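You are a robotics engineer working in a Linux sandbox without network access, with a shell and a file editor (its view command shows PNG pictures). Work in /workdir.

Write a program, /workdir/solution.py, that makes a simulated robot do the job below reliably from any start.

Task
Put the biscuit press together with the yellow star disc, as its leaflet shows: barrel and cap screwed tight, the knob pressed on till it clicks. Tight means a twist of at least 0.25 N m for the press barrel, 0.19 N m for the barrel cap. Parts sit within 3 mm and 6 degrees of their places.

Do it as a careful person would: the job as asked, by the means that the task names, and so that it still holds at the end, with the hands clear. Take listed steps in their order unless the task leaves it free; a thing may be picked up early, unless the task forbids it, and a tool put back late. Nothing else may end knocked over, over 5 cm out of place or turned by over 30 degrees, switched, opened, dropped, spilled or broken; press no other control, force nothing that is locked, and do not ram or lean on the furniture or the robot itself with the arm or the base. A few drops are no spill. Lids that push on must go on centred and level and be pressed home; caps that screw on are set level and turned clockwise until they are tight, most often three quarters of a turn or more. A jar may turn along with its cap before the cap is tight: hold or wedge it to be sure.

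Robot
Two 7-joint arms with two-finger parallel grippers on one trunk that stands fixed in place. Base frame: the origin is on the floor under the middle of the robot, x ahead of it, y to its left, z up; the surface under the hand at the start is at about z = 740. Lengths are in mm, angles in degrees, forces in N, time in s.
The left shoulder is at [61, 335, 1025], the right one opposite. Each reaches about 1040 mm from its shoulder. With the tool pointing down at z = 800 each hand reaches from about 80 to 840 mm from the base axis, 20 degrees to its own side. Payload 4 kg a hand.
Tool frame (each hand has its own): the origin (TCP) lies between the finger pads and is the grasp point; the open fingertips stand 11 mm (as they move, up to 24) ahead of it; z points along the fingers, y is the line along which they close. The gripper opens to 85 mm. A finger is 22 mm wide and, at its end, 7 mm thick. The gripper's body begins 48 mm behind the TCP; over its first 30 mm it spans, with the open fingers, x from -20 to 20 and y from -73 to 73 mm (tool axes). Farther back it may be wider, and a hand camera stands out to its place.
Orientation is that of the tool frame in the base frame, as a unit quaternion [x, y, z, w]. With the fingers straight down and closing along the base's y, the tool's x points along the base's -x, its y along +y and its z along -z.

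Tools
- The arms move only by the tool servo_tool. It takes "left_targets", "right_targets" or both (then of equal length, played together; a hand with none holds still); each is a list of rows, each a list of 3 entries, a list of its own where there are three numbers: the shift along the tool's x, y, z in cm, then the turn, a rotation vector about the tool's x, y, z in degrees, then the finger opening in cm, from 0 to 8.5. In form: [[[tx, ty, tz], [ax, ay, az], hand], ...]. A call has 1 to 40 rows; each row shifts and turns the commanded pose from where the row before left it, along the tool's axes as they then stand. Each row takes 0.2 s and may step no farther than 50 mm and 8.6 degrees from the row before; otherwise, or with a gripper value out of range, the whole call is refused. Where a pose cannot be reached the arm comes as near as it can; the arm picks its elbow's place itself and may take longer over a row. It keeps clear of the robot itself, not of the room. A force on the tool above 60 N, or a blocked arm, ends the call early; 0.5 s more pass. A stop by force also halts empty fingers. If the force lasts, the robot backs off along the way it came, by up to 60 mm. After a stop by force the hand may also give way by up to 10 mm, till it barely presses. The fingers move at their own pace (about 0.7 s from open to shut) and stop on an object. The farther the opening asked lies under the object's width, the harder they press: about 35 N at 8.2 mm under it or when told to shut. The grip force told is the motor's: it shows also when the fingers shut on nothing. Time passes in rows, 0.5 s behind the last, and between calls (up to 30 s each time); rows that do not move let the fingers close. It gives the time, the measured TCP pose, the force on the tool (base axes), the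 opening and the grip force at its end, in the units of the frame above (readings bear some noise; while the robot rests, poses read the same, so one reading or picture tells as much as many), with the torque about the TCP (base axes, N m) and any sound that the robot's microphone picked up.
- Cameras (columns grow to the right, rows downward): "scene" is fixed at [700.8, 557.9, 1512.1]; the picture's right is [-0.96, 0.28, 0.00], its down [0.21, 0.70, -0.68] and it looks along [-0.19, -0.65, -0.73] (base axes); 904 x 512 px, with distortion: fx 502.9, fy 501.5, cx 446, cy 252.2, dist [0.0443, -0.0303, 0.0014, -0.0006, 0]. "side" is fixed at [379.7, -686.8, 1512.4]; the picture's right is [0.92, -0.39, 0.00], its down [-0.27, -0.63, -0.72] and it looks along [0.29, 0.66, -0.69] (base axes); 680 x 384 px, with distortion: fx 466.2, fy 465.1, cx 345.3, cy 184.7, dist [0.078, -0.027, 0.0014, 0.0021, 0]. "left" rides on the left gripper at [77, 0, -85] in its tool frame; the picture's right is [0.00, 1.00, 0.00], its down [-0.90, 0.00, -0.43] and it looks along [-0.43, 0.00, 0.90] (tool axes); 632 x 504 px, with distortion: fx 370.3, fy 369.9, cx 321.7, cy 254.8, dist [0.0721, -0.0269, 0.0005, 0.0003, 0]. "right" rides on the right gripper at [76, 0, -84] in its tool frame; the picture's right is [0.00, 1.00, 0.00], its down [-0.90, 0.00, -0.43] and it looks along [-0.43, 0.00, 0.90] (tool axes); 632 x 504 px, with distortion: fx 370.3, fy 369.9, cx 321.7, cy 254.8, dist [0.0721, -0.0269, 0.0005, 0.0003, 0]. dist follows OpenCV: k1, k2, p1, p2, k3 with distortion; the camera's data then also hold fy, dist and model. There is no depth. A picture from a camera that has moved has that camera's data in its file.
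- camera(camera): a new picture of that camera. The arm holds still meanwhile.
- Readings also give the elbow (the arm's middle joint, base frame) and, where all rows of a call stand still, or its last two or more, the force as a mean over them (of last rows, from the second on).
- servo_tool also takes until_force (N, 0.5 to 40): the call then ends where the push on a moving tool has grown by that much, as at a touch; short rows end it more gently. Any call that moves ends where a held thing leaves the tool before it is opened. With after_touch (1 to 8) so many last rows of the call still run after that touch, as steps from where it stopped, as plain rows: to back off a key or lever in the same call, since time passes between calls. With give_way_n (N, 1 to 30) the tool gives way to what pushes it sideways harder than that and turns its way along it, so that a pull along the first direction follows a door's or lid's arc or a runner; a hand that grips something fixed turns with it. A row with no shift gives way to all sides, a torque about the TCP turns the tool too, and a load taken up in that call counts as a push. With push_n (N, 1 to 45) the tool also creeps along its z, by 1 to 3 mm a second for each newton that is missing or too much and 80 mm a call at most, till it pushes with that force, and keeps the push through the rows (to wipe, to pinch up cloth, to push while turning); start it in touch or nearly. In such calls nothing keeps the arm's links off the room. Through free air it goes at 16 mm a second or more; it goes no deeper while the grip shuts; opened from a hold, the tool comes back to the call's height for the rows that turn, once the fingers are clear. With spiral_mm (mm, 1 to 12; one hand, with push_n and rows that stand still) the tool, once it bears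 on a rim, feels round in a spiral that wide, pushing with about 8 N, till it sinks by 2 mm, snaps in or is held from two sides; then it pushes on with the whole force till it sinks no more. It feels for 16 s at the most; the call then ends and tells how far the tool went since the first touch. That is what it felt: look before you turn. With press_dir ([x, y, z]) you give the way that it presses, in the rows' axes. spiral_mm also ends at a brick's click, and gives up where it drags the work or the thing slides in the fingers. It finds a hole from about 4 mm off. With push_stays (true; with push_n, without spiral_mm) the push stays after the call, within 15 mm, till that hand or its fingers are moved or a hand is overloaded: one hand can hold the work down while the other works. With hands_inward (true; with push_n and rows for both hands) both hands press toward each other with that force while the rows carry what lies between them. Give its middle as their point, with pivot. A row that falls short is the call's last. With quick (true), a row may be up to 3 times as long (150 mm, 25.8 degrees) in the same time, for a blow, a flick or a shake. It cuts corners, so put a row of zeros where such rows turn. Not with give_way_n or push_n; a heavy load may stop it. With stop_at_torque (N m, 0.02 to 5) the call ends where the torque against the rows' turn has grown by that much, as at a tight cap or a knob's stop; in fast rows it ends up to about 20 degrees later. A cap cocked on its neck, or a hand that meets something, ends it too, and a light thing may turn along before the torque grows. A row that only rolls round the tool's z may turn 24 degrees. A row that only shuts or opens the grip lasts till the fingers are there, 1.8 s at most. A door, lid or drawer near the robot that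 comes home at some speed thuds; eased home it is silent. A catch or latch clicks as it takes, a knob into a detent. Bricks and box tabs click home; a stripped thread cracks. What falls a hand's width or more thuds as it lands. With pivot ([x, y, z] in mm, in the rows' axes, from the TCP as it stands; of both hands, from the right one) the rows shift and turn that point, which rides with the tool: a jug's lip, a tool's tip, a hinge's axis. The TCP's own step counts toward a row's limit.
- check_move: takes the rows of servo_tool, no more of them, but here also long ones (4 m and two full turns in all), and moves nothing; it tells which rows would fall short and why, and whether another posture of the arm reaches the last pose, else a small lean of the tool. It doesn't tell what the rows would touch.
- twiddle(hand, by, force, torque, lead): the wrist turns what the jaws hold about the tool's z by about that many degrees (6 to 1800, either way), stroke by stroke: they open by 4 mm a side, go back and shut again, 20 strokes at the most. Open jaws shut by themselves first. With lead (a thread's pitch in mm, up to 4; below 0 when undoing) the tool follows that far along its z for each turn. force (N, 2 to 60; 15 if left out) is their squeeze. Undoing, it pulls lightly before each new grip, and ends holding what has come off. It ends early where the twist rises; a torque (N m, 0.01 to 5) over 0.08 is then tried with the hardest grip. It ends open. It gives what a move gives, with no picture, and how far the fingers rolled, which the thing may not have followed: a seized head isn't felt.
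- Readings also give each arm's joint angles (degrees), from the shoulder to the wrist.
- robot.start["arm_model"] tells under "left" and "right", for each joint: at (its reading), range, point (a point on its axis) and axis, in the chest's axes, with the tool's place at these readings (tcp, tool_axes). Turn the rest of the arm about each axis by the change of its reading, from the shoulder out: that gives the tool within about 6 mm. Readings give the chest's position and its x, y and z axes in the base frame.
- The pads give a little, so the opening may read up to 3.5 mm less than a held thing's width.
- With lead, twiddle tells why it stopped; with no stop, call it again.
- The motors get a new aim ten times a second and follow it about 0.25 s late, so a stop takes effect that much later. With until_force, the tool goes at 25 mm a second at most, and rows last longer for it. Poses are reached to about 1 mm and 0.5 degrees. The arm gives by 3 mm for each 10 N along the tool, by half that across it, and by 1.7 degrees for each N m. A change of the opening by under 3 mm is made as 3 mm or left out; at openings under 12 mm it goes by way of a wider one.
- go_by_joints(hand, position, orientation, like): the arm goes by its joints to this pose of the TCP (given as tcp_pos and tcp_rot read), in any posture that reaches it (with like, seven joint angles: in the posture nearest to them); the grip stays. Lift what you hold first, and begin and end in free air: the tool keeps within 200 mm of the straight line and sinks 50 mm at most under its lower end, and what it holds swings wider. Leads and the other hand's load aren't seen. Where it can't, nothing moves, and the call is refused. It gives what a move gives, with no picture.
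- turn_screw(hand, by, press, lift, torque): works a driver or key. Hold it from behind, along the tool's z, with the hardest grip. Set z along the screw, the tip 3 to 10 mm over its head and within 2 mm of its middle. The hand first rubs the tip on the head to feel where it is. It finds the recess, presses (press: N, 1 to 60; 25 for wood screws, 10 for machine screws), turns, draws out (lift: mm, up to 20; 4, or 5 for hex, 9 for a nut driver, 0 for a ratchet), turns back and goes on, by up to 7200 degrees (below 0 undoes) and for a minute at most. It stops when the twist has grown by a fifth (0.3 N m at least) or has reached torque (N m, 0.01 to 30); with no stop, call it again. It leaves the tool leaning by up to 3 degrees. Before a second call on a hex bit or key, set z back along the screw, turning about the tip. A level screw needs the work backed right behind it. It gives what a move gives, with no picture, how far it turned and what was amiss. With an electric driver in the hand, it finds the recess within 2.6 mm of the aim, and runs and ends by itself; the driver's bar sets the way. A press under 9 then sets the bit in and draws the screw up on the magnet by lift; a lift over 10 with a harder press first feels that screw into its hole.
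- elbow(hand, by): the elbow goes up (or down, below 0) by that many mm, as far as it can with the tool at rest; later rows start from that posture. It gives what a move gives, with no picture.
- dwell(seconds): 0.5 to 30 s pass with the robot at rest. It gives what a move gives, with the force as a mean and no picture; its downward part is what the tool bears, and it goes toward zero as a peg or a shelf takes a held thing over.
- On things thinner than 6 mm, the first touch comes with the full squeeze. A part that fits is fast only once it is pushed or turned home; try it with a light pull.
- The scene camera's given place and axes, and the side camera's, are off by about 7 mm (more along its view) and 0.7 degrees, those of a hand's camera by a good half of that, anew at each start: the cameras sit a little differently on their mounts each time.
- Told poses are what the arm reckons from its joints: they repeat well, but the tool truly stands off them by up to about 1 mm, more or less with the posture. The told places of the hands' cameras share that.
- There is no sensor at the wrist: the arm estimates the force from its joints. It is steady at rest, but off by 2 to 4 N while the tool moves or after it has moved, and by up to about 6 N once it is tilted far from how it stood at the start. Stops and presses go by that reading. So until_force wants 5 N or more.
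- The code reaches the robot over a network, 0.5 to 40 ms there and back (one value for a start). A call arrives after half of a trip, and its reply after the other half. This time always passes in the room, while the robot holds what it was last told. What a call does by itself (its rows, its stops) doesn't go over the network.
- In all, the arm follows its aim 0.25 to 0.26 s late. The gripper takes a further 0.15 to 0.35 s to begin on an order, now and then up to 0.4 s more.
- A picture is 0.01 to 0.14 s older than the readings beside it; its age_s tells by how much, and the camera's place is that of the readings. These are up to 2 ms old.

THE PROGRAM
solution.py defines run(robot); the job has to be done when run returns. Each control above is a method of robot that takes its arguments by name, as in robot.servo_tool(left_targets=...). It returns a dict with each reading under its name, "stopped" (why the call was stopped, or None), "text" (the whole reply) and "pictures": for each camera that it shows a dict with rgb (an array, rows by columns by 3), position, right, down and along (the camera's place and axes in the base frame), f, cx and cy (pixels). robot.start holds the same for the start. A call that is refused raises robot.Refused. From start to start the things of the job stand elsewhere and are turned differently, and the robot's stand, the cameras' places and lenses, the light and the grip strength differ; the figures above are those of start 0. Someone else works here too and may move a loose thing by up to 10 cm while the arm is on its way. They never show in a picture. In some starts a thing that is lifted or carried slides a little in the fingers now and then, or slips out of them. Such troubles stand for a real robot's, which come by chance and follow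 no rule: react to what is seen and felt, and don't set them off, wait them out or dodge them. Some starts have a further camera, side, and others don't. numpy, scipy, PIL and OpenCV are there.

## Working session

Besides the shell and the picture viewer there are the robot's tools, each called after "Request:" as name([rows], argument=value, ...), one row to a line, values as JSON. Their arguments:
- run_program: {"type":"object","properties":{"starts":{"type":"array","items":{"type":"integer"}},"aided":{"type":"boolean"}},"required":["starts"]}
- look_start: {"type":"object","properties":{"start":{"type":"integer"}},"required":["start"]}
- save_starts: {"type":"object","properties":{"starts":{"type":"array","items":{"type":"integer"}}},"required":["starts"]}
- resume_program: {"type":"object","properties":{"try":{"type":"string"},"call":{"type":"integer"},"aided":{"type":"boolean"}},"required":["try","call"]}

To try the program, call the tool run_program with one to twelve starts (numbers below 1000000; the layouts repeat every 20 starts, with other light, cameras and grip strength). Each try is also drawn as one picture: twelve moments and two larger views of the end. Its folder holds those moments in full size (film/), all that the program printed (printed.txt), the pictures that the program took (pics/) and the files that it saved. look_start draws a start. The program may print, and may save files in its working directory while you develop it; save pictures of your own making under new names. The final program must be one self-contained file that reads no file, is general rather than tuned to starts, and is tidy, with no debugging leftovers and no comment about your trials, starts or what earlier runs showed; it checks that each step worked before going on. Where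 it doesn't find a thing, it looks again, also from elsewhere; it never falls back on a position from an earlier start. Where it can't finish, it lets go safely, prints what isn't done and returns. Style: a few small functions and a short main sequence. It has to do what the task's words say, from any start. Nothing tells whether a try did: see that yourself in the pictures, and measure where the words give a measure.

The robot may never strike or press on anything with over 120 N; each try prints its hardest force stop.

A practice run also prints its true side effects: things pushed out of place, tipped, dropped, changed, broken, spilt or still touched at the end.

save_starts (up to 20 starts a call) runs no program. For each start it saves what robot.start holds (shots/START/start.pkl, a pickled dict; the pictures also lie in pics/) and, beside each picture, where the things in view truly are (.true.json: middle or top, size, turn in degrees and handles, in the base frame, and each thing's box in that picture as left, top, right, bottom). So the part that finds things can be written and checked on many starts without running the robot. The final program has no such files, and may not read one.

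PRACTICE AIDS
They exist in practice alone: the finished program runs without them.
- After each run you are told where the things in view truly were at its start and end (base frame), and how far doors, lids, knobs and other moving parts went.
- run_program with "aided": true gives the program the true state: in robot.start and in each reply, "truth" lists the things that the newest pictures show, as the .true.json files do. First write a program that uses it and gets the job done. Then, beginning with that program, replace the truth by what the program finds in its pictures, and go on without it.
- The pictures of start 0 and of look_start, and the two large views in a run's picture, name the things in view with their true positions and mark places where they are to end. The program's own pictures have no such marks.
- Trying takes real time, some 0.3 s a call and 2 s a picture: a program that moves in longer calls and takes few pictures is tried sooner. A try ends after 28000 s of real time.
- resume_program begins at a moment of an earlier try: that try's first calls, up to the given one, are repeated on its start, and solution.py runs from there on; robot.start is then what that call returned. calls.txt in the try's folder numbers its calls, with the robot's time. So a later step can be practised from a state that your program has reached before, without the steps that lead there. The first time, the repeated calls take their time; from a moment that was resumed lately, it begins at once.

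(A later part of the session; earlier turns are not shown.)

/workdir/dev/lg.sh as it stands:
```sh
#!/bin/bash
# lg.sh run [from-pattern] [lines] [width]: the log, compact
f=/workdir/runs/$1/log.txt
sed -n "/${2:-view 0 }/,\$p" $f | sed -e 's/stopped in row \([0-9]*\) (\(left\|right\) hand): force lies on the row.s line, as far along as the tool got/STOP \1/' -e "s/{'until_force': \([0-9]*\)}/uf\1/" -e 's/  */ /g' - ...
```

Request:
run_program(starts=[140,158,159,160,161,162], aided=true)

```text
start 140: the program ran to its end; ended at 1242 s after 799 calls; force stops 0; side effects: none; picture: runs/048_start140/film.png
truly, at the start (base frame, mm): biscuit press foot middle [582.0, -317.0, 752.0], turned -86.0 degrees; yellow star disc middle [625.0, -225.0, 761.0], turned 90.0 degrees; press plunger middle [691.0, 64.0, 813.0], turned -171.0 degrees; press barrel middle [503.0, -102.0, 763.0], turned 157.0 degrees; barrel cap middle [651.0, 244.0, 750.0], turned 109.0 degrees; plunger knob middle [511.0, 40.0, 754.0], turned 77.0 degrees; pink flower disc middle [547.0, -225.0, 761.0], turned 90.0 degrees; disc rest middle [625.0, -225.0, 749.0], turned -180.0 degrees; pressing block middle [530.0, 385.0, 752.0], turned 90.0 degrees; pressing block middle [620.0, 385.0, 752.0], turned 90.0 degrees; green clover disc middle [703.0, -225.0, 761.0], turned 90.0 degrees; thrust collar middle [705.0, 385.0, 744.0], turned 90.0 degrees; strainer plate middle [540.0, 490.0, 748.0], turned 90.0 degrees; biscuit press leaflet middle [845.0, -260.0, 873.0], turned -89.0 degrees; pressing plate middle [660.0, 490.0, 753.0], turned 90.0 degrees; carton leaflet middle [886.0, 180.0, 873.0], turned 90.0 degrees
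truly, at the end (base frame, mm): biscuit press foot middle [403.0, 12.0, 752.0], turned -106.0 degrees; yellow star disc middle [402.0, 12.0, 754.0], turned -62.0 degrees; press plunger middle [402.0, 13.0, 830.0], turned 146.0 degrees; press barrel middle [403.0, 12.0, 814.0], turned -170.0 degrees; barrel cap middle [403.0, 12.0, 872.0], turned 150.0 degrees; plunger knob middle [402.0, 13.0, 909.0], turned 82.0 degrees; strainer plate middle [540.0, 490.0, 748.0], turned 90.0 degrees; pressing block middle [530.0, 385.0, 752.0], turned 90.0 degrees; pressing block middle [620.0, 385.0, 752.0], turned 90.0 degrees; pressing plate middle [660.0, 490.0, 753.0], turned 90.0 degrees; pink flower disc middle [547.0, -225.0, 761.0], turned 90.0 degrees; thrust collar middle [705.0, 385.0, 744.0], turned 90.0 degrees; disc rest middle [625.0, -225.0, 749.0], turned -180.0 degrees
dropped foot [ 471. -125.  125.]
Trouble: the foot slipped out of the fingers.
Trouble: the foot stands upside down.
Trouble: the foot is not between the fingers.
Trouble: the foot is not between the fingers.
Trouble: the foot is no longer where it was.
Trouble: the foot stands upside down.
Trouble: the foot is not between the fingers.
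Trouble: the foot is not seen where it was.
Trouble: the foot stands upside down.
dropped yellow disc [458. -19.  99.]
Trouble: the yellow disc slipped out of the fingers.
Trouble: the barrel does not meet the thread, so its other end goes down.
dropped plunger [476.   8. 303.]
Trouble: the plunger slipped out of the fingers.
Trouble: the plunger does not go in.
dropped cap [457.  49. 211.]
Trouble: the cap slipped out of the fingers.
dropped knob [484.  36. 167.]
Trouble: the knob slipped out of the fingers.
The press is put together.
t=1242 calls=799 views=122 cpu=90

start 158: the program ran to its end; ended at 786 s after 454 calls; force stops 0; side effects: none; picture: runs/048_start158/film.png
truly, at the start (base frame, mm): biscuit press foot middle [638.0, -70.0, 752.0], turned -174.0 degrees; yellow star disc middle [589.0, -243.0, 761.0], turned 83.0 degrees; press plunger middle [460.0, 161.0, 813.0], turned 159.0 degrees; press barrel middle [525.0, -57.0, 763.0], turned -86.0 degrees; barrel cap middle [711.0, 222.0, 750.0], turned -59.0 degrees; plunger knob middle [514.0, 66.0, 754.0], turned -58.0 degrees; pink flower disc middle [511.0, -234.0, 761.0], turned 83.0 degrees; disc rest middle [589.0, -243.0, 749.0], turned 173.0 degrees; green clover disc middle [666.0, -253.0, 761.0], turned 83.0 degrees; pressing block middle [530.0, 385.0, 752.0], turned 90.0 degrees; pressing block middle [620.0, 385.0, 752.0], turned 90.0 degrees; strainer plate middle [540.0, 490.0, 748.0], turned 90.0 degrees; thrust collar middle [705.0, 385.0, 744.0], turned 90.0 degrees; pressing plate middle [660.0, 490.0, 753.0], turned 90.0 degrees; biscuit press leaflet middle [892.0, -260.0, 873.0], turned -90.0 degrees
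truly, at the end (base frame, mm): biscuit press foot middle [405.0, 0.0, 752.0], turned -165.0 degrees; yellow star disc middle [405.0, 0.0, 754.0], turned 126.0 degrees; press plunger middle [406.0, 0.0, 830.0], turned -45.0 degrees; press barrel middle [405.0, 0.0, 814.0], turned 136.0 degrees; barrel cap middle [405.0, 0.0, 872.0], turned 63.0 degrees; plunger knob middle [607.0, 89.0, 756.0], turned -153.0 degrees; strainer plate middle [540.0, 490.0, 748.0], turned 90.0 degrees; pressing block middle [530.0, 385.0, 752.0], turned 90.0 degrees; pressing block middle [620.0, 385.0, 752.0], turned 90.0 degrees; pressing plate middle [660.0, 490.0, 753.0], turned 90.0 degrees; pink flower disc middle [511.0, -234.0, 761.0], turned 83.0 degrees; thrust collar middle [705.0, 385.0, 744.0], turned 90.0 degrees; disc rest middle [589.0, -243.0, 749.0], turned 173.0 degrees; green clover disc middle [666.0, -253.0, 761.0], turned 83.0 degrees
dropped foot [402.   0.  75.]
Trouble: the foot slipped out of the fingers.
dropped yellow disc [327.  -3.  70.]
Trouble: the yellow disc slipped out of the fingers.
Trouble: the yellow disc does not lie as it did.
Trouble: the yellow disc slipped out of the fingers.
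Trouble: the yellow disc does not lie as it did.
dropped plunger [461.  35. 305.]
Trouble: the plunger slipped out of the fingers.
dropped cap [462.  36. 210.]
Trouble: the cap slipped out of the fingers.
dropped knob [487.  38. 164.]
Trouble: the knob slipped out of the fingers.
Trouble: there is no way to take the knob.
Trouble: there is no way to take the knob.
Trouble: there is no way to take the knob.
Trouble: there is no way to take the knob.
Trouble: there is no way to take the knob.
Trouble: there is no way to take the knob.
Trouble: there is no way to take the knob.
Trouble: there is no way to take the knob.
Trouble: there is no way to take the knob.
Trouble: there is no way to take the knob.
Trouble: there is no way to take the knob.
Trouble: there is no way to take the knob.
Trouble: there is no way to take the knob.
Trouble: there is no way to take the knob.
Not done: knob.
t=786 calls=454 views=75 cpu=68

start 159: the program ran to its end; ended at 890 s after 514 calls; force stops 0; side effects: none; picture: runs/048_start159/film.png
truly, at the start (base frame, mm): biscuit press foot middle [582.0, -16.0, 752.0], turned -180.0 degrees; yellow star disc middle [581.0, -219.0, 761.0], turned 122.0 degrees; press plunger middle [552.0, -100.0, 813.0], turned -84.0 degrees; press barrel middle [638.0, 259.0, 763.0], turned 161.0 degrees; barrel cap middle [434.0, -52.0, 750.0], turned 84.0 degrees; plunger knob middle [589.0, 84.0, 754.0], turned -12.0 degrees; pink flower disc middle [515.0, -261.0, 761.0], turned 122.0 degrees; disc rest middle [581.0, -219.0, 749.0], turned -148.0 degrees; green clover disc middle [647.0, -178.0, 761.0], turned 122.0 degrees; pressing block middle [530.0, 435.0, 752.0], turned 90.0 degrees; pressing block middle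 [620.0, 435.0, 752.0], turned 90.0 degrees; carton leaflet middle [886.0, 230.0, 873.0], turned 90.0 degrees; thrust collar middle [705.0, 435.0, 744.0], turned 90.0 degrees
truly, at the end (base frame, mm): biscuit press foot middle [434.0, 119.0, 752.0], turned 152.0 degrees; yellow star disc middle [434.0, 119.0, 754.0], turned -165.0 degrees; press plunger middle [434.0, 119.0, 830.0], turned 83.0 degrees; press barrel middle [434.0, 119.0, 814.0], turned -125.0 degrees; barrel cap middle [434.0, 119.0, 872.0], turned 102.0 degrees; plunger knob middle [434.0, 119.0, 909.0], turned 99.0 degrees; pressing block middle [530.0, 435.0, 752.0], turned 90.0 degrees; strainer plate middle [540.0, 540.0, 748.0], turned 90.0 degrees; pressing block middle [620.0, 435.0, 752.0], turned 90.0 degrees; pressing plate middle [660.0, 540.0, 753.0], turned 90.0 degrees; pink flower disc middle [515.0, -261.0, 761.0], turned 122.0 degrees; disc rest middle [581.0, -219.0, 749.0], turned -148.0 degrees
truly, parts that move: brown carton back top flap turns from 90 (shut) to 0 (open) degrees: 0 at the start, 0 to 0 on the way, 0 at the end
Trouble: the foot does not lie as it did.
dropped foot [441. 122.  74.]
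Trouble: the foot slipped out of the fingers.
dropped yellow disc [374. 120. 106.]
Trouble: the yellow disc slipped out of the fingers.
Trouble: the yellow disc does not lie as it did.
dropped plunger [483.  69. 305.]
Trouble: the plunger slipped out of the fingers.
dropped cap [370. 104. 211.]
Trouble: the cap slipped out of the fingers.
dropped knob [493.  83. 223.]
Trouble: the knob slipped out of the fingers.
The press is put together.
t=890 calls=514 views=80 cpu=84

start 160: the program ran to its end; ended at 960 s after 592 calls; force stops 0; side effects: none; picture: runs/048_start160/film.png
truly, at the start (base frame, mm): biscuit press foot middle [582.0, -317.0, 752.0], turned -86.0 degrees; yellow star disc middle [625.0, -225.0, 761.0], turned 90.0 degrees; press plunger middle [691.0, 64.0, 813.0], turned -171.0 degrees; press barrel middle [502.0, -102.0, 763.0], turned 157.0 degrees; barrel cap middle [651.0, 244.0, 750.0], turned 109.0 degrees; plunger knob middle [511.0, 40.0, 754.0], turned 77.0 degrees; pink flower disc middle [547.0, -225.0, 761.0], turned 90.0 degrees; disc rest middle [625.0, -225.0, 749.0], turned -180.0 degrees; green clover disc middle [703.0, -225.0, 761.0], turned 90.0 degrees; pressing block middle [530.0, 385.0, 752.0], turned 90.0 degrees; biscuit press leaflet middle [845.0, -261.0, 873.0], turned -89.0 degrees; pressing block middle [620.0, 385.0, 752.0], turned 90.0 degrees; carton leaflet middle [886.0, 180.0, 873.0], turned 90.0 degrees; thrust collar middle [705.0, 385.0, 744.0], turned 90.0 degrees
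truly, at the end (base frame, mm): biscuit press foot middle [396.0, 105.0, 752.0], turned -4.0 degrees; yellow star disc middle [397.0, 105.0, 754.0], turned 170.0 degrees; press plunger middle [396.0, 105.0, 830.0], turned -103.0 degrees; press barrel middle [396.0, 105.0, 814.0], turned -13.0 degrees; barrel cap middle [396.0, 105.0, 872.0], turned 150.0 degrees; plunger knob middle [396.0, 105.0, 909.0], turned 0.0 degrees; strainer plate middle [540.0, 490.0, 748.0], turned 90.0 degrees; pressing block middle [530.0, 385.0, 752.0], turned 90.0 degrees; pressing block middle [620.0, 385.0, 752.0], turned 90.0 degrees; pressing plate middle [660.0, 490.0, 753.0], turned 90.0 degrees; pink flower disc middle [545.0, -218.0, 761.0], turned 88.0 degrees; thrust collar middle [705.0, 385.0, 744.0], turned 90.0 degrees; disc rest middle [625.0, -225.0, 749.0], turned 180.0 degrees
truly, parts that move: brown carton back top flap turns from 90 (shut) to 0 (open) degrees: 0 at the start, 0 to 0 on the way, 0 at the end
dropped foot [ 526. -221.   99.]
Trouble: the foot slipped out of the fingers.
dropped yellow disc [466. 115.  73.]
Trouble: the yellow disc slipped out of the fingers.
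Trouble: the yellow disc does not lie as it did.
Trouble: the barrel does not meet the thread, so its other end goes down.
dropped plunger [504.  77. 287.]
Trouble: the plunger slipped out of the fingers.
dropped cap [573. 211. 111.]
Trouble: the cap slipped out of the fingers.
dropped knob [460.  86. 224.]
Trouble: the knob slipped out of the fingers.
The press is put together.
t=960 calls=592 views=85 cpu=71

start 161: the program ran to its end; ended at 1539 s after 867 calls; force stops 0; side effects: bp plunger on the floor; picture: runs/048_start161/film.png
truly, at the start (base frame, mm): biscuit press foot middle [612.0, -165.0, 752.0], turned 78.0 degrees; yellow star disc middle [681.0, -310.0, 761.0], turned 81.0 degrees; press plunger middle [687.0, -221.0, 813.0], turned -102.0 degrees; press barrel middle [437.0, -1.0, 763.0], turned 48.0 degrees; barrel cap middle [617.0, -8.0, 750.0], turned -42.0 degrees; plunger knob middle [763.0, -28.0, 754.0], turned 108.0 degrees; pink flower disc middle [604.0, -298.0, 761.0], turned 81.0 degrees; disc rest middle [681.0, -310.0, 749.0], turned 171.0 degrees; pressing block middle [580.0, 335.0, 752.0], turned 90.0 degrees; green clover disc middle [758.0, -322.0, 761.0], turned 81.0 degrees; pressing block middle [670.0, 335.0, 752.0], turned 90.0 degrees; thrust collar middle [755.0, 335.0, 744.0], turned 90.0 degrees; strainer plate middle [590.0, 440.0, 748.0], turned 90.0 degrees; biscuit press leaflet middle [930.0, -320.0, 873.0], turned -92.0 degrees; carton leaflet middle [936.0, 130.0, 873.0], turned 90.0 degrees
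truly, at the end (base frame, mm): biscuit press foot middle [515.0, -73.0, 752.0], turned 42.0 degrees; yellow star disc middle [515.0, -73.0, 754.0], turned 177.0 degrees; press plunger middle [-201.0, -374.0, 12.0], turned -82.0 degrees; press barrel middle [515.0, -73.0, 814.0], turned -147.0 degrees; barrel cap middle [617.0, -8.0, 750.0], turned -42.0 degrees; plunger knob middle [763.0, -28.0, 754.0], turned 108.0 degrees; strainer plate middle [590.0, 440.0, 748.0], turned 90.0 degrees; pressing block middle [580.0, 335.0, 752.0], turned 90.0 degrees; pink flower disc middle [604.0, -298.0, 761.0], turned 81.0 degrees; pressing plate middle [710.0, 440.0, 753.0], turned 90.0 degrees; pressing block middle [670.0, 335.0, 752.0], turned 90.0 degrees; disc rest middle [681.0, -310.0, 749.0], turned 171.0 degrees; green clover disc middle [758.0, -322.0, 761.0], turned 81.0 degrees; thrust collar middle [755.0, 335.0, 744.0], turned 90.0 degrees
dropped foot [521. -79.  76.]
Trouble: the foot slipped out of the fingers.
dropped yellow disc [ 585. -160.  175.]
Trouble: the yellow disc slipped out of the fingers.
dropped plunger [ 563. -124.  305.]
Trouble: the plunger slipped out of the fingers.
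Trouble: the plunger is nowhere to be seen.
Trouble: the plunger is nowhere to be seen.
Trouble: the plunger is nowhere to be seen.
Trouble: the plunger is nowhere to be seen.
Trouble: the plunger is nowhere to be seen.
Trouble: the plunger is nowhere to be seen.
Trouble: the plunger is nowhere to be seen.
Trouble: the plunger is nowhere to be seen.
Trouble: the plunger is nowhere to be seen.
Trouble: the plunger is nowhere to be seen.
Trouble: the plunger is nowhere to be seen.
Trouble: the plunger is nowhere to be seen.
Trouble: the plunger is nowhere to be seen.
Trouble: the plunger is nowhere to be seen.
Not done: plunger, cap, knob.
t=1539 calls=867 views=207 cpu=311

start 162: the program ran to its end; ended at 919 s after 550 calls; force stops 0; side effects: none; picture: runs/048_start162/film.png
truly, at the start (base frame, mm): biscuit press foot middle [650.0, 178.0, 752.0], turned -165.0 degrees; yellow star disc middle [588.0, -277.0, 761.0], turned 92.0 degrees; press plunger middle [780.0, -49.0, 813.0], turned -141.0 degrees; press barrel middle [630.0, -71.0, 763.0], turned 177.0 degrees; barrel cap middle [656.0, -180.0, 750.0], turned -167.0 degrees; plunger knob middle [735.0, -206.0, 754.0], turned -171.0 degrees; pink flower disc middle [510.0, -280.0, 761.0], turned 92.0 degrees; disc rest middle [588.0, -277.0, 749.0], turned -178.0 degrees; green clover disc middle [666.0, -274.0, 761.0], turned 92.0 degrees; pressing block middle [580.0, 335.0, 752.0], turned 90.0 degrees; pressing block middle [670.0, 335.0, 752.0], turned 90.0 degrees
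truly, at the end (base frame, mm): biscuit press foot middle [432.0, 4.0, 752.0], turned -160.0 degrees; yellow star disc middle [431.0, 4.0, 754.0], turned -155.0 degrees; press plunger middle [431.0, 4.0, 830.0], turned -114.0 degrees; press barrel middle [432.0, 4.0, 814.0], turned 112.0 degrees; barrel cap middle [432.0, 4.0, 872.0], turned -156.0 degrees; plunger knob middle [431.0, 4.0, 909.0], turned 177.0 degrees; strainer plate middle [590.0, 440.0, 748.0], turned 90.0 degrees; pressing block middle [580.0, 335.0, 752.0], turned 90.0 degrees; pink flower disc middle [510.0, -280.0, 761.0], turned 92.0 degrees; disc rest middle [588.0, -277.0, 749.0], turned -178.0 degrees; pressing plate middle [710.0, 440.0, 753.0], turned 90.0 degrees; pressing block middle [670.0, 335.0, 752.0], turned 90.0 degrees; green clover disc middle [666.0, -274.0, 761.0], turned 92.0 degrees; thrust collar middle [755.0, 335.0, 744.0], turned 90.0 degrees
dropped foot [461.  -2.  51.]
Trouble: the foot slipped out of the fingers.
dropped yellow disc [508.  17. 100.]
Trouble: the yellow disc slipped out of the fingers.
Trouble: the yellow disc does not lie as it did.
dropped plunger [540. -30. 298.]
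Trouble: the plunger slipped out of the fingers.
Trouble: the plunger is not seen where it was.
dropped cap [489. -34. 211.]
Trouble: the cap slipped out of the fingers.
dropped knob [576. -92. 173.]
Trouble: the knob slipped out of the fingers.
The press is put together.
t=919 calls=550 views=87 cpu=91
```

```bash
cd /workdir; dev/lg.sh 048_start158 'DROPPED knob' 22 300 | sed -e 's/ J \[.*ez [0-9]*//' | grep "survey\|TROUBLE\|check" | cut -c1-250; echo; grep "= see foot\|TROUBLE\|= survey\|> pick\|> set_down\|LOST" runs/048_start140/log.txt | sed -e 's/  */ /g' -e 's/= survey.*foot/= survey foot/' | sed -n 5,78p | cut -c1-135
```

```text
 764.9 c439 TROUBLE in insert the knob slipped out of the fingers
 768.2 c442 > survey 
 781.4 c453 = survey foot [406.1 0.4 0. ] ax [0. 0. 1.]; knob [612. 102.4 8.6] ax [-0.3 -0.8 0.4] clutter 380

 69.8 c30 > set_down right
 74.0 c33 TROUBLE in set_down the foot slipped out of the fingers
 74.0 c33 = lose LOST foot [ 471.1 -130.4 0. ]
 83.6 c42 = survey foot [ 451.8 -128. -0. ] ax [0. 0. 1.] clutter 551
 83.6 c42 > pick foot
 93.6 c46 = see foot [ 454.1 -126.3 -0. ] score 1.00 share 1.00 err [ 0.1 -0.3 -0.8] true [454.0, -126.0, 753.0] tilt 180 yaw 137.0
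 97.5 c50 = see foot [ 454.7 -125.3 -0. ] score 0.96 share 1.00 err [ 0.7 0.7 -0.8] true [454.0, -126.0, 753.0] tilt 180 yaw 137.0
 100.9 c53 > set_down left
 117.5 c64 = see foot [400.7 -2.5 0. ] score 1.00 share 1.00 err [-0.3 -2.5 -0.8] true [401.0, 0.0, 753.0] tilt 180 yaw -153.0
 119.4 c66 = see foot [400.7 -0.7 0. ] score 0.99 share 1.00 err [-0.3 -0.7 -0.8] true [401.0, 0.0, 753.0] tilt 180 yaw -153.0
 123.7 c68 = see foot [400.4 0.2 0. ] score 1.00 share 0.97 err [-0.6 0.2 -0.8] true [401.0, 0.0, 753.0] tilt 180 yaw -153.0
 129.7 c71 = see foot [399.4 1.5 0. ] score 1.00 share 1.00 err [-1.6 1.5 -0.8] true [401.0, 0.0, 753.0] tilt 180 yaw -153.0
 131.6 c73 = see foot [399. 3.3 0. ] score 1.00 share 1.00 err [-2. 3.3 -0.8] true [401.0, 0.0, 753.0] tilt 180 yaw -153.0
 131.6 c73 TROUBLE in calibrate the foot stands upside down
 134.8 c76 > pick foot
 142.1 c79 = see foot [400. -1.2 24.4] score 0.96 share 1.00 err [-1. -1.2 -0.8] true [401.0, 0.0, 753.0] tilt 180 yaw -153.0
 145.3 c82 = see foot [404.8 4.2 24.4] score 0.80 share 1.00 err [ 3.8 4.2 -0.8] true [401.0, 0.0, 753.0] tilt 180 yaw -153.0
 145.3 c82 TROUBLE in pick the foot is not between the fingers
 148.6 c85 > pick foot
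 158.2 c89 = see foot [410.9 -7.8 24.4] score 1.00 share 1.00 err [ 9.9 -7.8 -0.8] true [401.0, 0.0, 753.0] tilt 180 yaw -153.0
 161.5 c92 = see foot [435.3 -24. 24.4] score 0.54 share 1.00 err [ 34.3 -24. -0.8] true [401.0, 0.0, 753.0] tilt 180 yaw -153.0
 161.5 c92 TROUBLE in pick the foot is not between the fingers
 164.9 c95 > pick foot
 167.2 c98 = lose LOST foot [435.3 -24. 24.4]
 167.2 c98 TROUBLE in see the foot is no longer where it was
 184.4 c111 = survey foot [399.4 -3.3 -0. ] ax [0. 0. 1.] clutter 551
 184.4 c111 > pick foot
 189.6 c114 = see foot [400.5 1.6 -0. ] score 1.00 share 1.00 err [-0.5 1.6 -0.8] true [401.0, 0.0, 753.0] tilt 180 yaw -153.0
 193.5 c118 = see foot [398.1 1.1 -0. ] score 0.98 share 1.00 err [-2.9 1.1 -0.8] true [401.0, 0.0, 753.0] tilt 180 yaw -153.0
 197.4 c121 > set_down left
 213.1 c132 = see foot [402.8 76.5 0. ] score 0.99 share 1.00 err [ 0.8 -1.5 -0.8] true [402.0, 78.0, 753.0] tilt 180 yaw 177.0
 214.7 c134 = see foot [401.9 78.4 0. ] score 0.99 share 1.00 err [-0.1 0.4 -0.8] true [402.0, 78.0, 753.0] tilt 180 yaw 177.0
 218.0 c136 = see foot [401.6 79.2 0. ] score 1.00 share 0.98 err [-0.4 1.2 -0.8] true [402.0, 78.0, 753.0] tilt 180 yaw 177.0
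 222.5 c139 = see foot [400.5 80.1 0. ] score 1.00 share 1.00 err [-1.5 2.1 -0.8] true [402.0, 78.0, 753.0] tilt 180 yaw 177.0
 225.1 c142 = see foot [400. 82.1 0. ] score 1.00 share 1.00 err [-2. 4.1 -0.8] true [402.0, 78.0, 753.0] tilt 180 yaw 177.0
 225.1 c142 TROUBLE in calibrate the foot stands upside down
 228.4 c145 > pick foot
 235.4 c148 = see foot [401.5 77.6 24.4] score 0.94 share 1.00 err [-0.5 -0.4 -0.8] true [402.0, 78.0, 753.0] tilt 180 yaw 177.0
 238.6 c151 = see foot [406.3 84.6 24.4] score 0.73 share 1.00 err [ 4.3 6.6 -0.8] true [402.0, 78.0, 753.0] tilt 180 yaw 177.0
 238.6 c151 TROUBLE in pick the foot is not between the fingers
 241.9 c154 > pick foot
 250.8 c158 = see foot [410.6 69.1 24.4] score 1.00 share 1.00 err [ 8.6 -8.9 -0.8] true [402.0, 78.0, 753.0] tilt 180 yaw 177.0
 254.8 c162 = lose LOST foot [436.3 43.8 24.4]
 254.8 c162 TROUBLE in see the foot is not seen where it was
 273.0 c176 = survey foot [400.5 75.8 -0. ] ax [0. 0. 1.] clutter 551
 273.0 c176 > pick foot
 276.9 c179 = see foot [402.5 79. -0. ] score 1.00 share 1.00 err [ 0.5 1. -0.8] true [402.0, 78.0, 753.0] tilt 180 yaw 177.0
 279.9 c182 = see foot [401. 80.6 -0. ] score 0.87 share 1.00 err [-1. 2.6 -0.8] true [402.0, 78.0, 753.0] tilt 180 yaw 177.0
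 283.2 c185 > set_down left
 298.2 c196 = see foot [398.3 -4.6 0. ] score 1.00 share 1.00 err [-0.7 -1.6 -0.8] true [399.0, -3.0, 753.0] tilt 180 yaw 146.0
 299.7 c198 = see foot [399.3 -3.1 0. ] score 1.00 share 1.00 err [ 0.3 -0.1 -0.8] true [399.0, -3.0, 753.0] tilt 180 yaw 146.0
 303.0 c200 = see foot [398.9 -2.3 0. ] score 1.00 share 0.97 err [-0.1 0.7 -0.8] true [399.0, -3.0, 753.0] tilt 180 yaw 146.0
 308.3 c203 = see foot [398.4 -0.8 0. ] score 1.00 share 1.00 err [-0.6 2.2 -0.8] true [399.0, -3.0, 753.0] tilt 180 yaw 146.0
 309.8 c205 = see foot [399.2 1.2 -0. ] score 1.00 share 1.00 err [ 0.2 4.2 -0.8] true [399.0, -3.0, 753.0] tilt 180 yaw 146.0
 309.8 c205 TROUBLE in calibrate the foot stands upside down
 312.9 c208 > pick foot
 316.8 c211 = see foot [399. 0.2 24.4] score 1.00 share 1.00 err [ 0. 3.2 -0.8] true [399.0, -3.0, 753.0] tilt 180 yaw 146.0
 319.8 c214 = see foot [396.5 -2.9 24.4] score 0.87 share 1.00 err [-2.5 0.1 -0.8] true [399.0, -3.0, 753.0] tilt 180 yaw 146.0
 323.1 c217 > set_down left
 344.9 c226 > pick foot
 354.4 c230 = see foot [400.6 -0.2 28.8] score 0.99 share 1.00 err [-1.7 1.9 -0.2] true [393.0, -10.0, 769.0] tilt 90 yaw -50.0
 357.5 c233 = see foot [400.5 0.4 28.8] score 0.93 share 1.00 err [-1.8 2.5 -0.2] true [393.0, -10.0, 769.0] tilt 90 yaw -50.0
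 360.9 c236 > set_down left
 373.9 c244 > pick foot
 386.3 c250 = see foot [400.9 134.4 0. ] score 1.00 share 1.00 err [ 1.9 -5.6 0.2] true [399.0, 140.0, 752.0] tilt 0 yaw -19.0
 389.3 c253 = see foot [401.4 133.5 0. ] score 0.99 share 1.00 err [ 2.4 -6.5 0.2] true [399.0, 140.0, 752.0] tilt 0 yaw -19.0
 393.3 c256 > set_down right
 413.9 c268 = see foot [407.1 0.5 0. ] score 1.00 share 1.00 err [ 0.1 -2.5 0.2] true [407.0, 3.0, 752.0] tilt 0 yaw -111.0
 415.4 c270 = see foot [407.1 2.6 0. ] score 0.99 share 1.00 err [ 0.1 -0.4 0.2] true [407.0, 3.0, 752.0] tilt 0 yaw -111.0
 419.0 c272 = see foot [406.5 3.1 0. ] score 1.00 share 0.98 err [-0.5 0.1 0.2] true [407.0, 3.0, 752.0] tilt 0 yaw -111.0
 423.4 c275 = see foot [405.3 4.5 0. ] score 1.00 share 1.00 err [-1.7 1.5 0.2] true [407.0, 3.0, 752.0] tilt 0 yaw -111.0
 426.1 c278 = see foot [405.3 6.3 0. ] score 1.00 share 1.00 err [-1.7 3.3 0.2] true [407.0, 3.0, 752.0] tilt 0 yaw -111.0
 435.1 c282 = see foot [412.2 -0.2 -0. ] score 1.00 share 1.00 err [ 5.2 -3.2 0.2] true [407.0, 3.0, 752.0] tilt 0 yaw -111.0
 436.8 c284 = see foot [413.3 0.4 -0. ] score 1.00 share 1.00 err [ 6.3 -2.6 0.2] true [407.0, 3.0, 752.0] tilt 0 yaw -111.0
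```

```bash
cd /workdir; for s in 158 159 160 162; do grep -B8 "TROUBLE in pick the yellow disc does not lie" runs/048_start$s/log.txt | grep "= see\|= survey\|= choose take" | sed -e 's/  */ /g' -e 's/= survey.*yellow disc/= survey disc/' | cut -c1-150; done
```

```text
 202.5 c122 = choose take the yellow disc price 24 of 741/2016
 207.1 c124 = see yellow disc [326.8 5.7 -0. ] score 0.99 share 1.00 err [ 0.8 -0.3 0.2] true [326.0, 6.0, 742.0] tilt 0 yaw 154.0
 239.1 c150 = choose take the yellow disc price 25 of 1031/2016
 243.7 c152 = see yellow disc [324.4 10.9 -0. ] score 0.98 share 1.00 err [-0.6 0.9 0.2] true [325.0, 10.0, 742.0] tilt 0 yaw 157.0
 202.1 c123 = choose take the yellow disc price 19 of 952/2016
 206.5 c125 = see yellow disc [374.3 118.7 -0. ] score 0.98 share 1.00 err [1.3 0.7 0.2] true [373.0, 118.0, 742.0] tilt 0 yaw 168.0
 186.9 c115 = choose take the yellow disc price 18 of 1462/2016
 195.7 c118 = see yellow disc [465.9 115.7 -0. ] score 0.97 share 1.00 err [-0.1 1.7 0.2] true [466.0, 114.0, 742.0] tilt 0 yaw 174.0
 195.9 c130 = choose take the yellow disc price 15 of 1571/2016
 200.6 c132 = see yellow disc [502.1 5. -0. ] score 0.98 share 1.00 err [1.1 1. 0.2] true [501.0, 4.0, 742.0] tilt 0 yaw -148.0
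```

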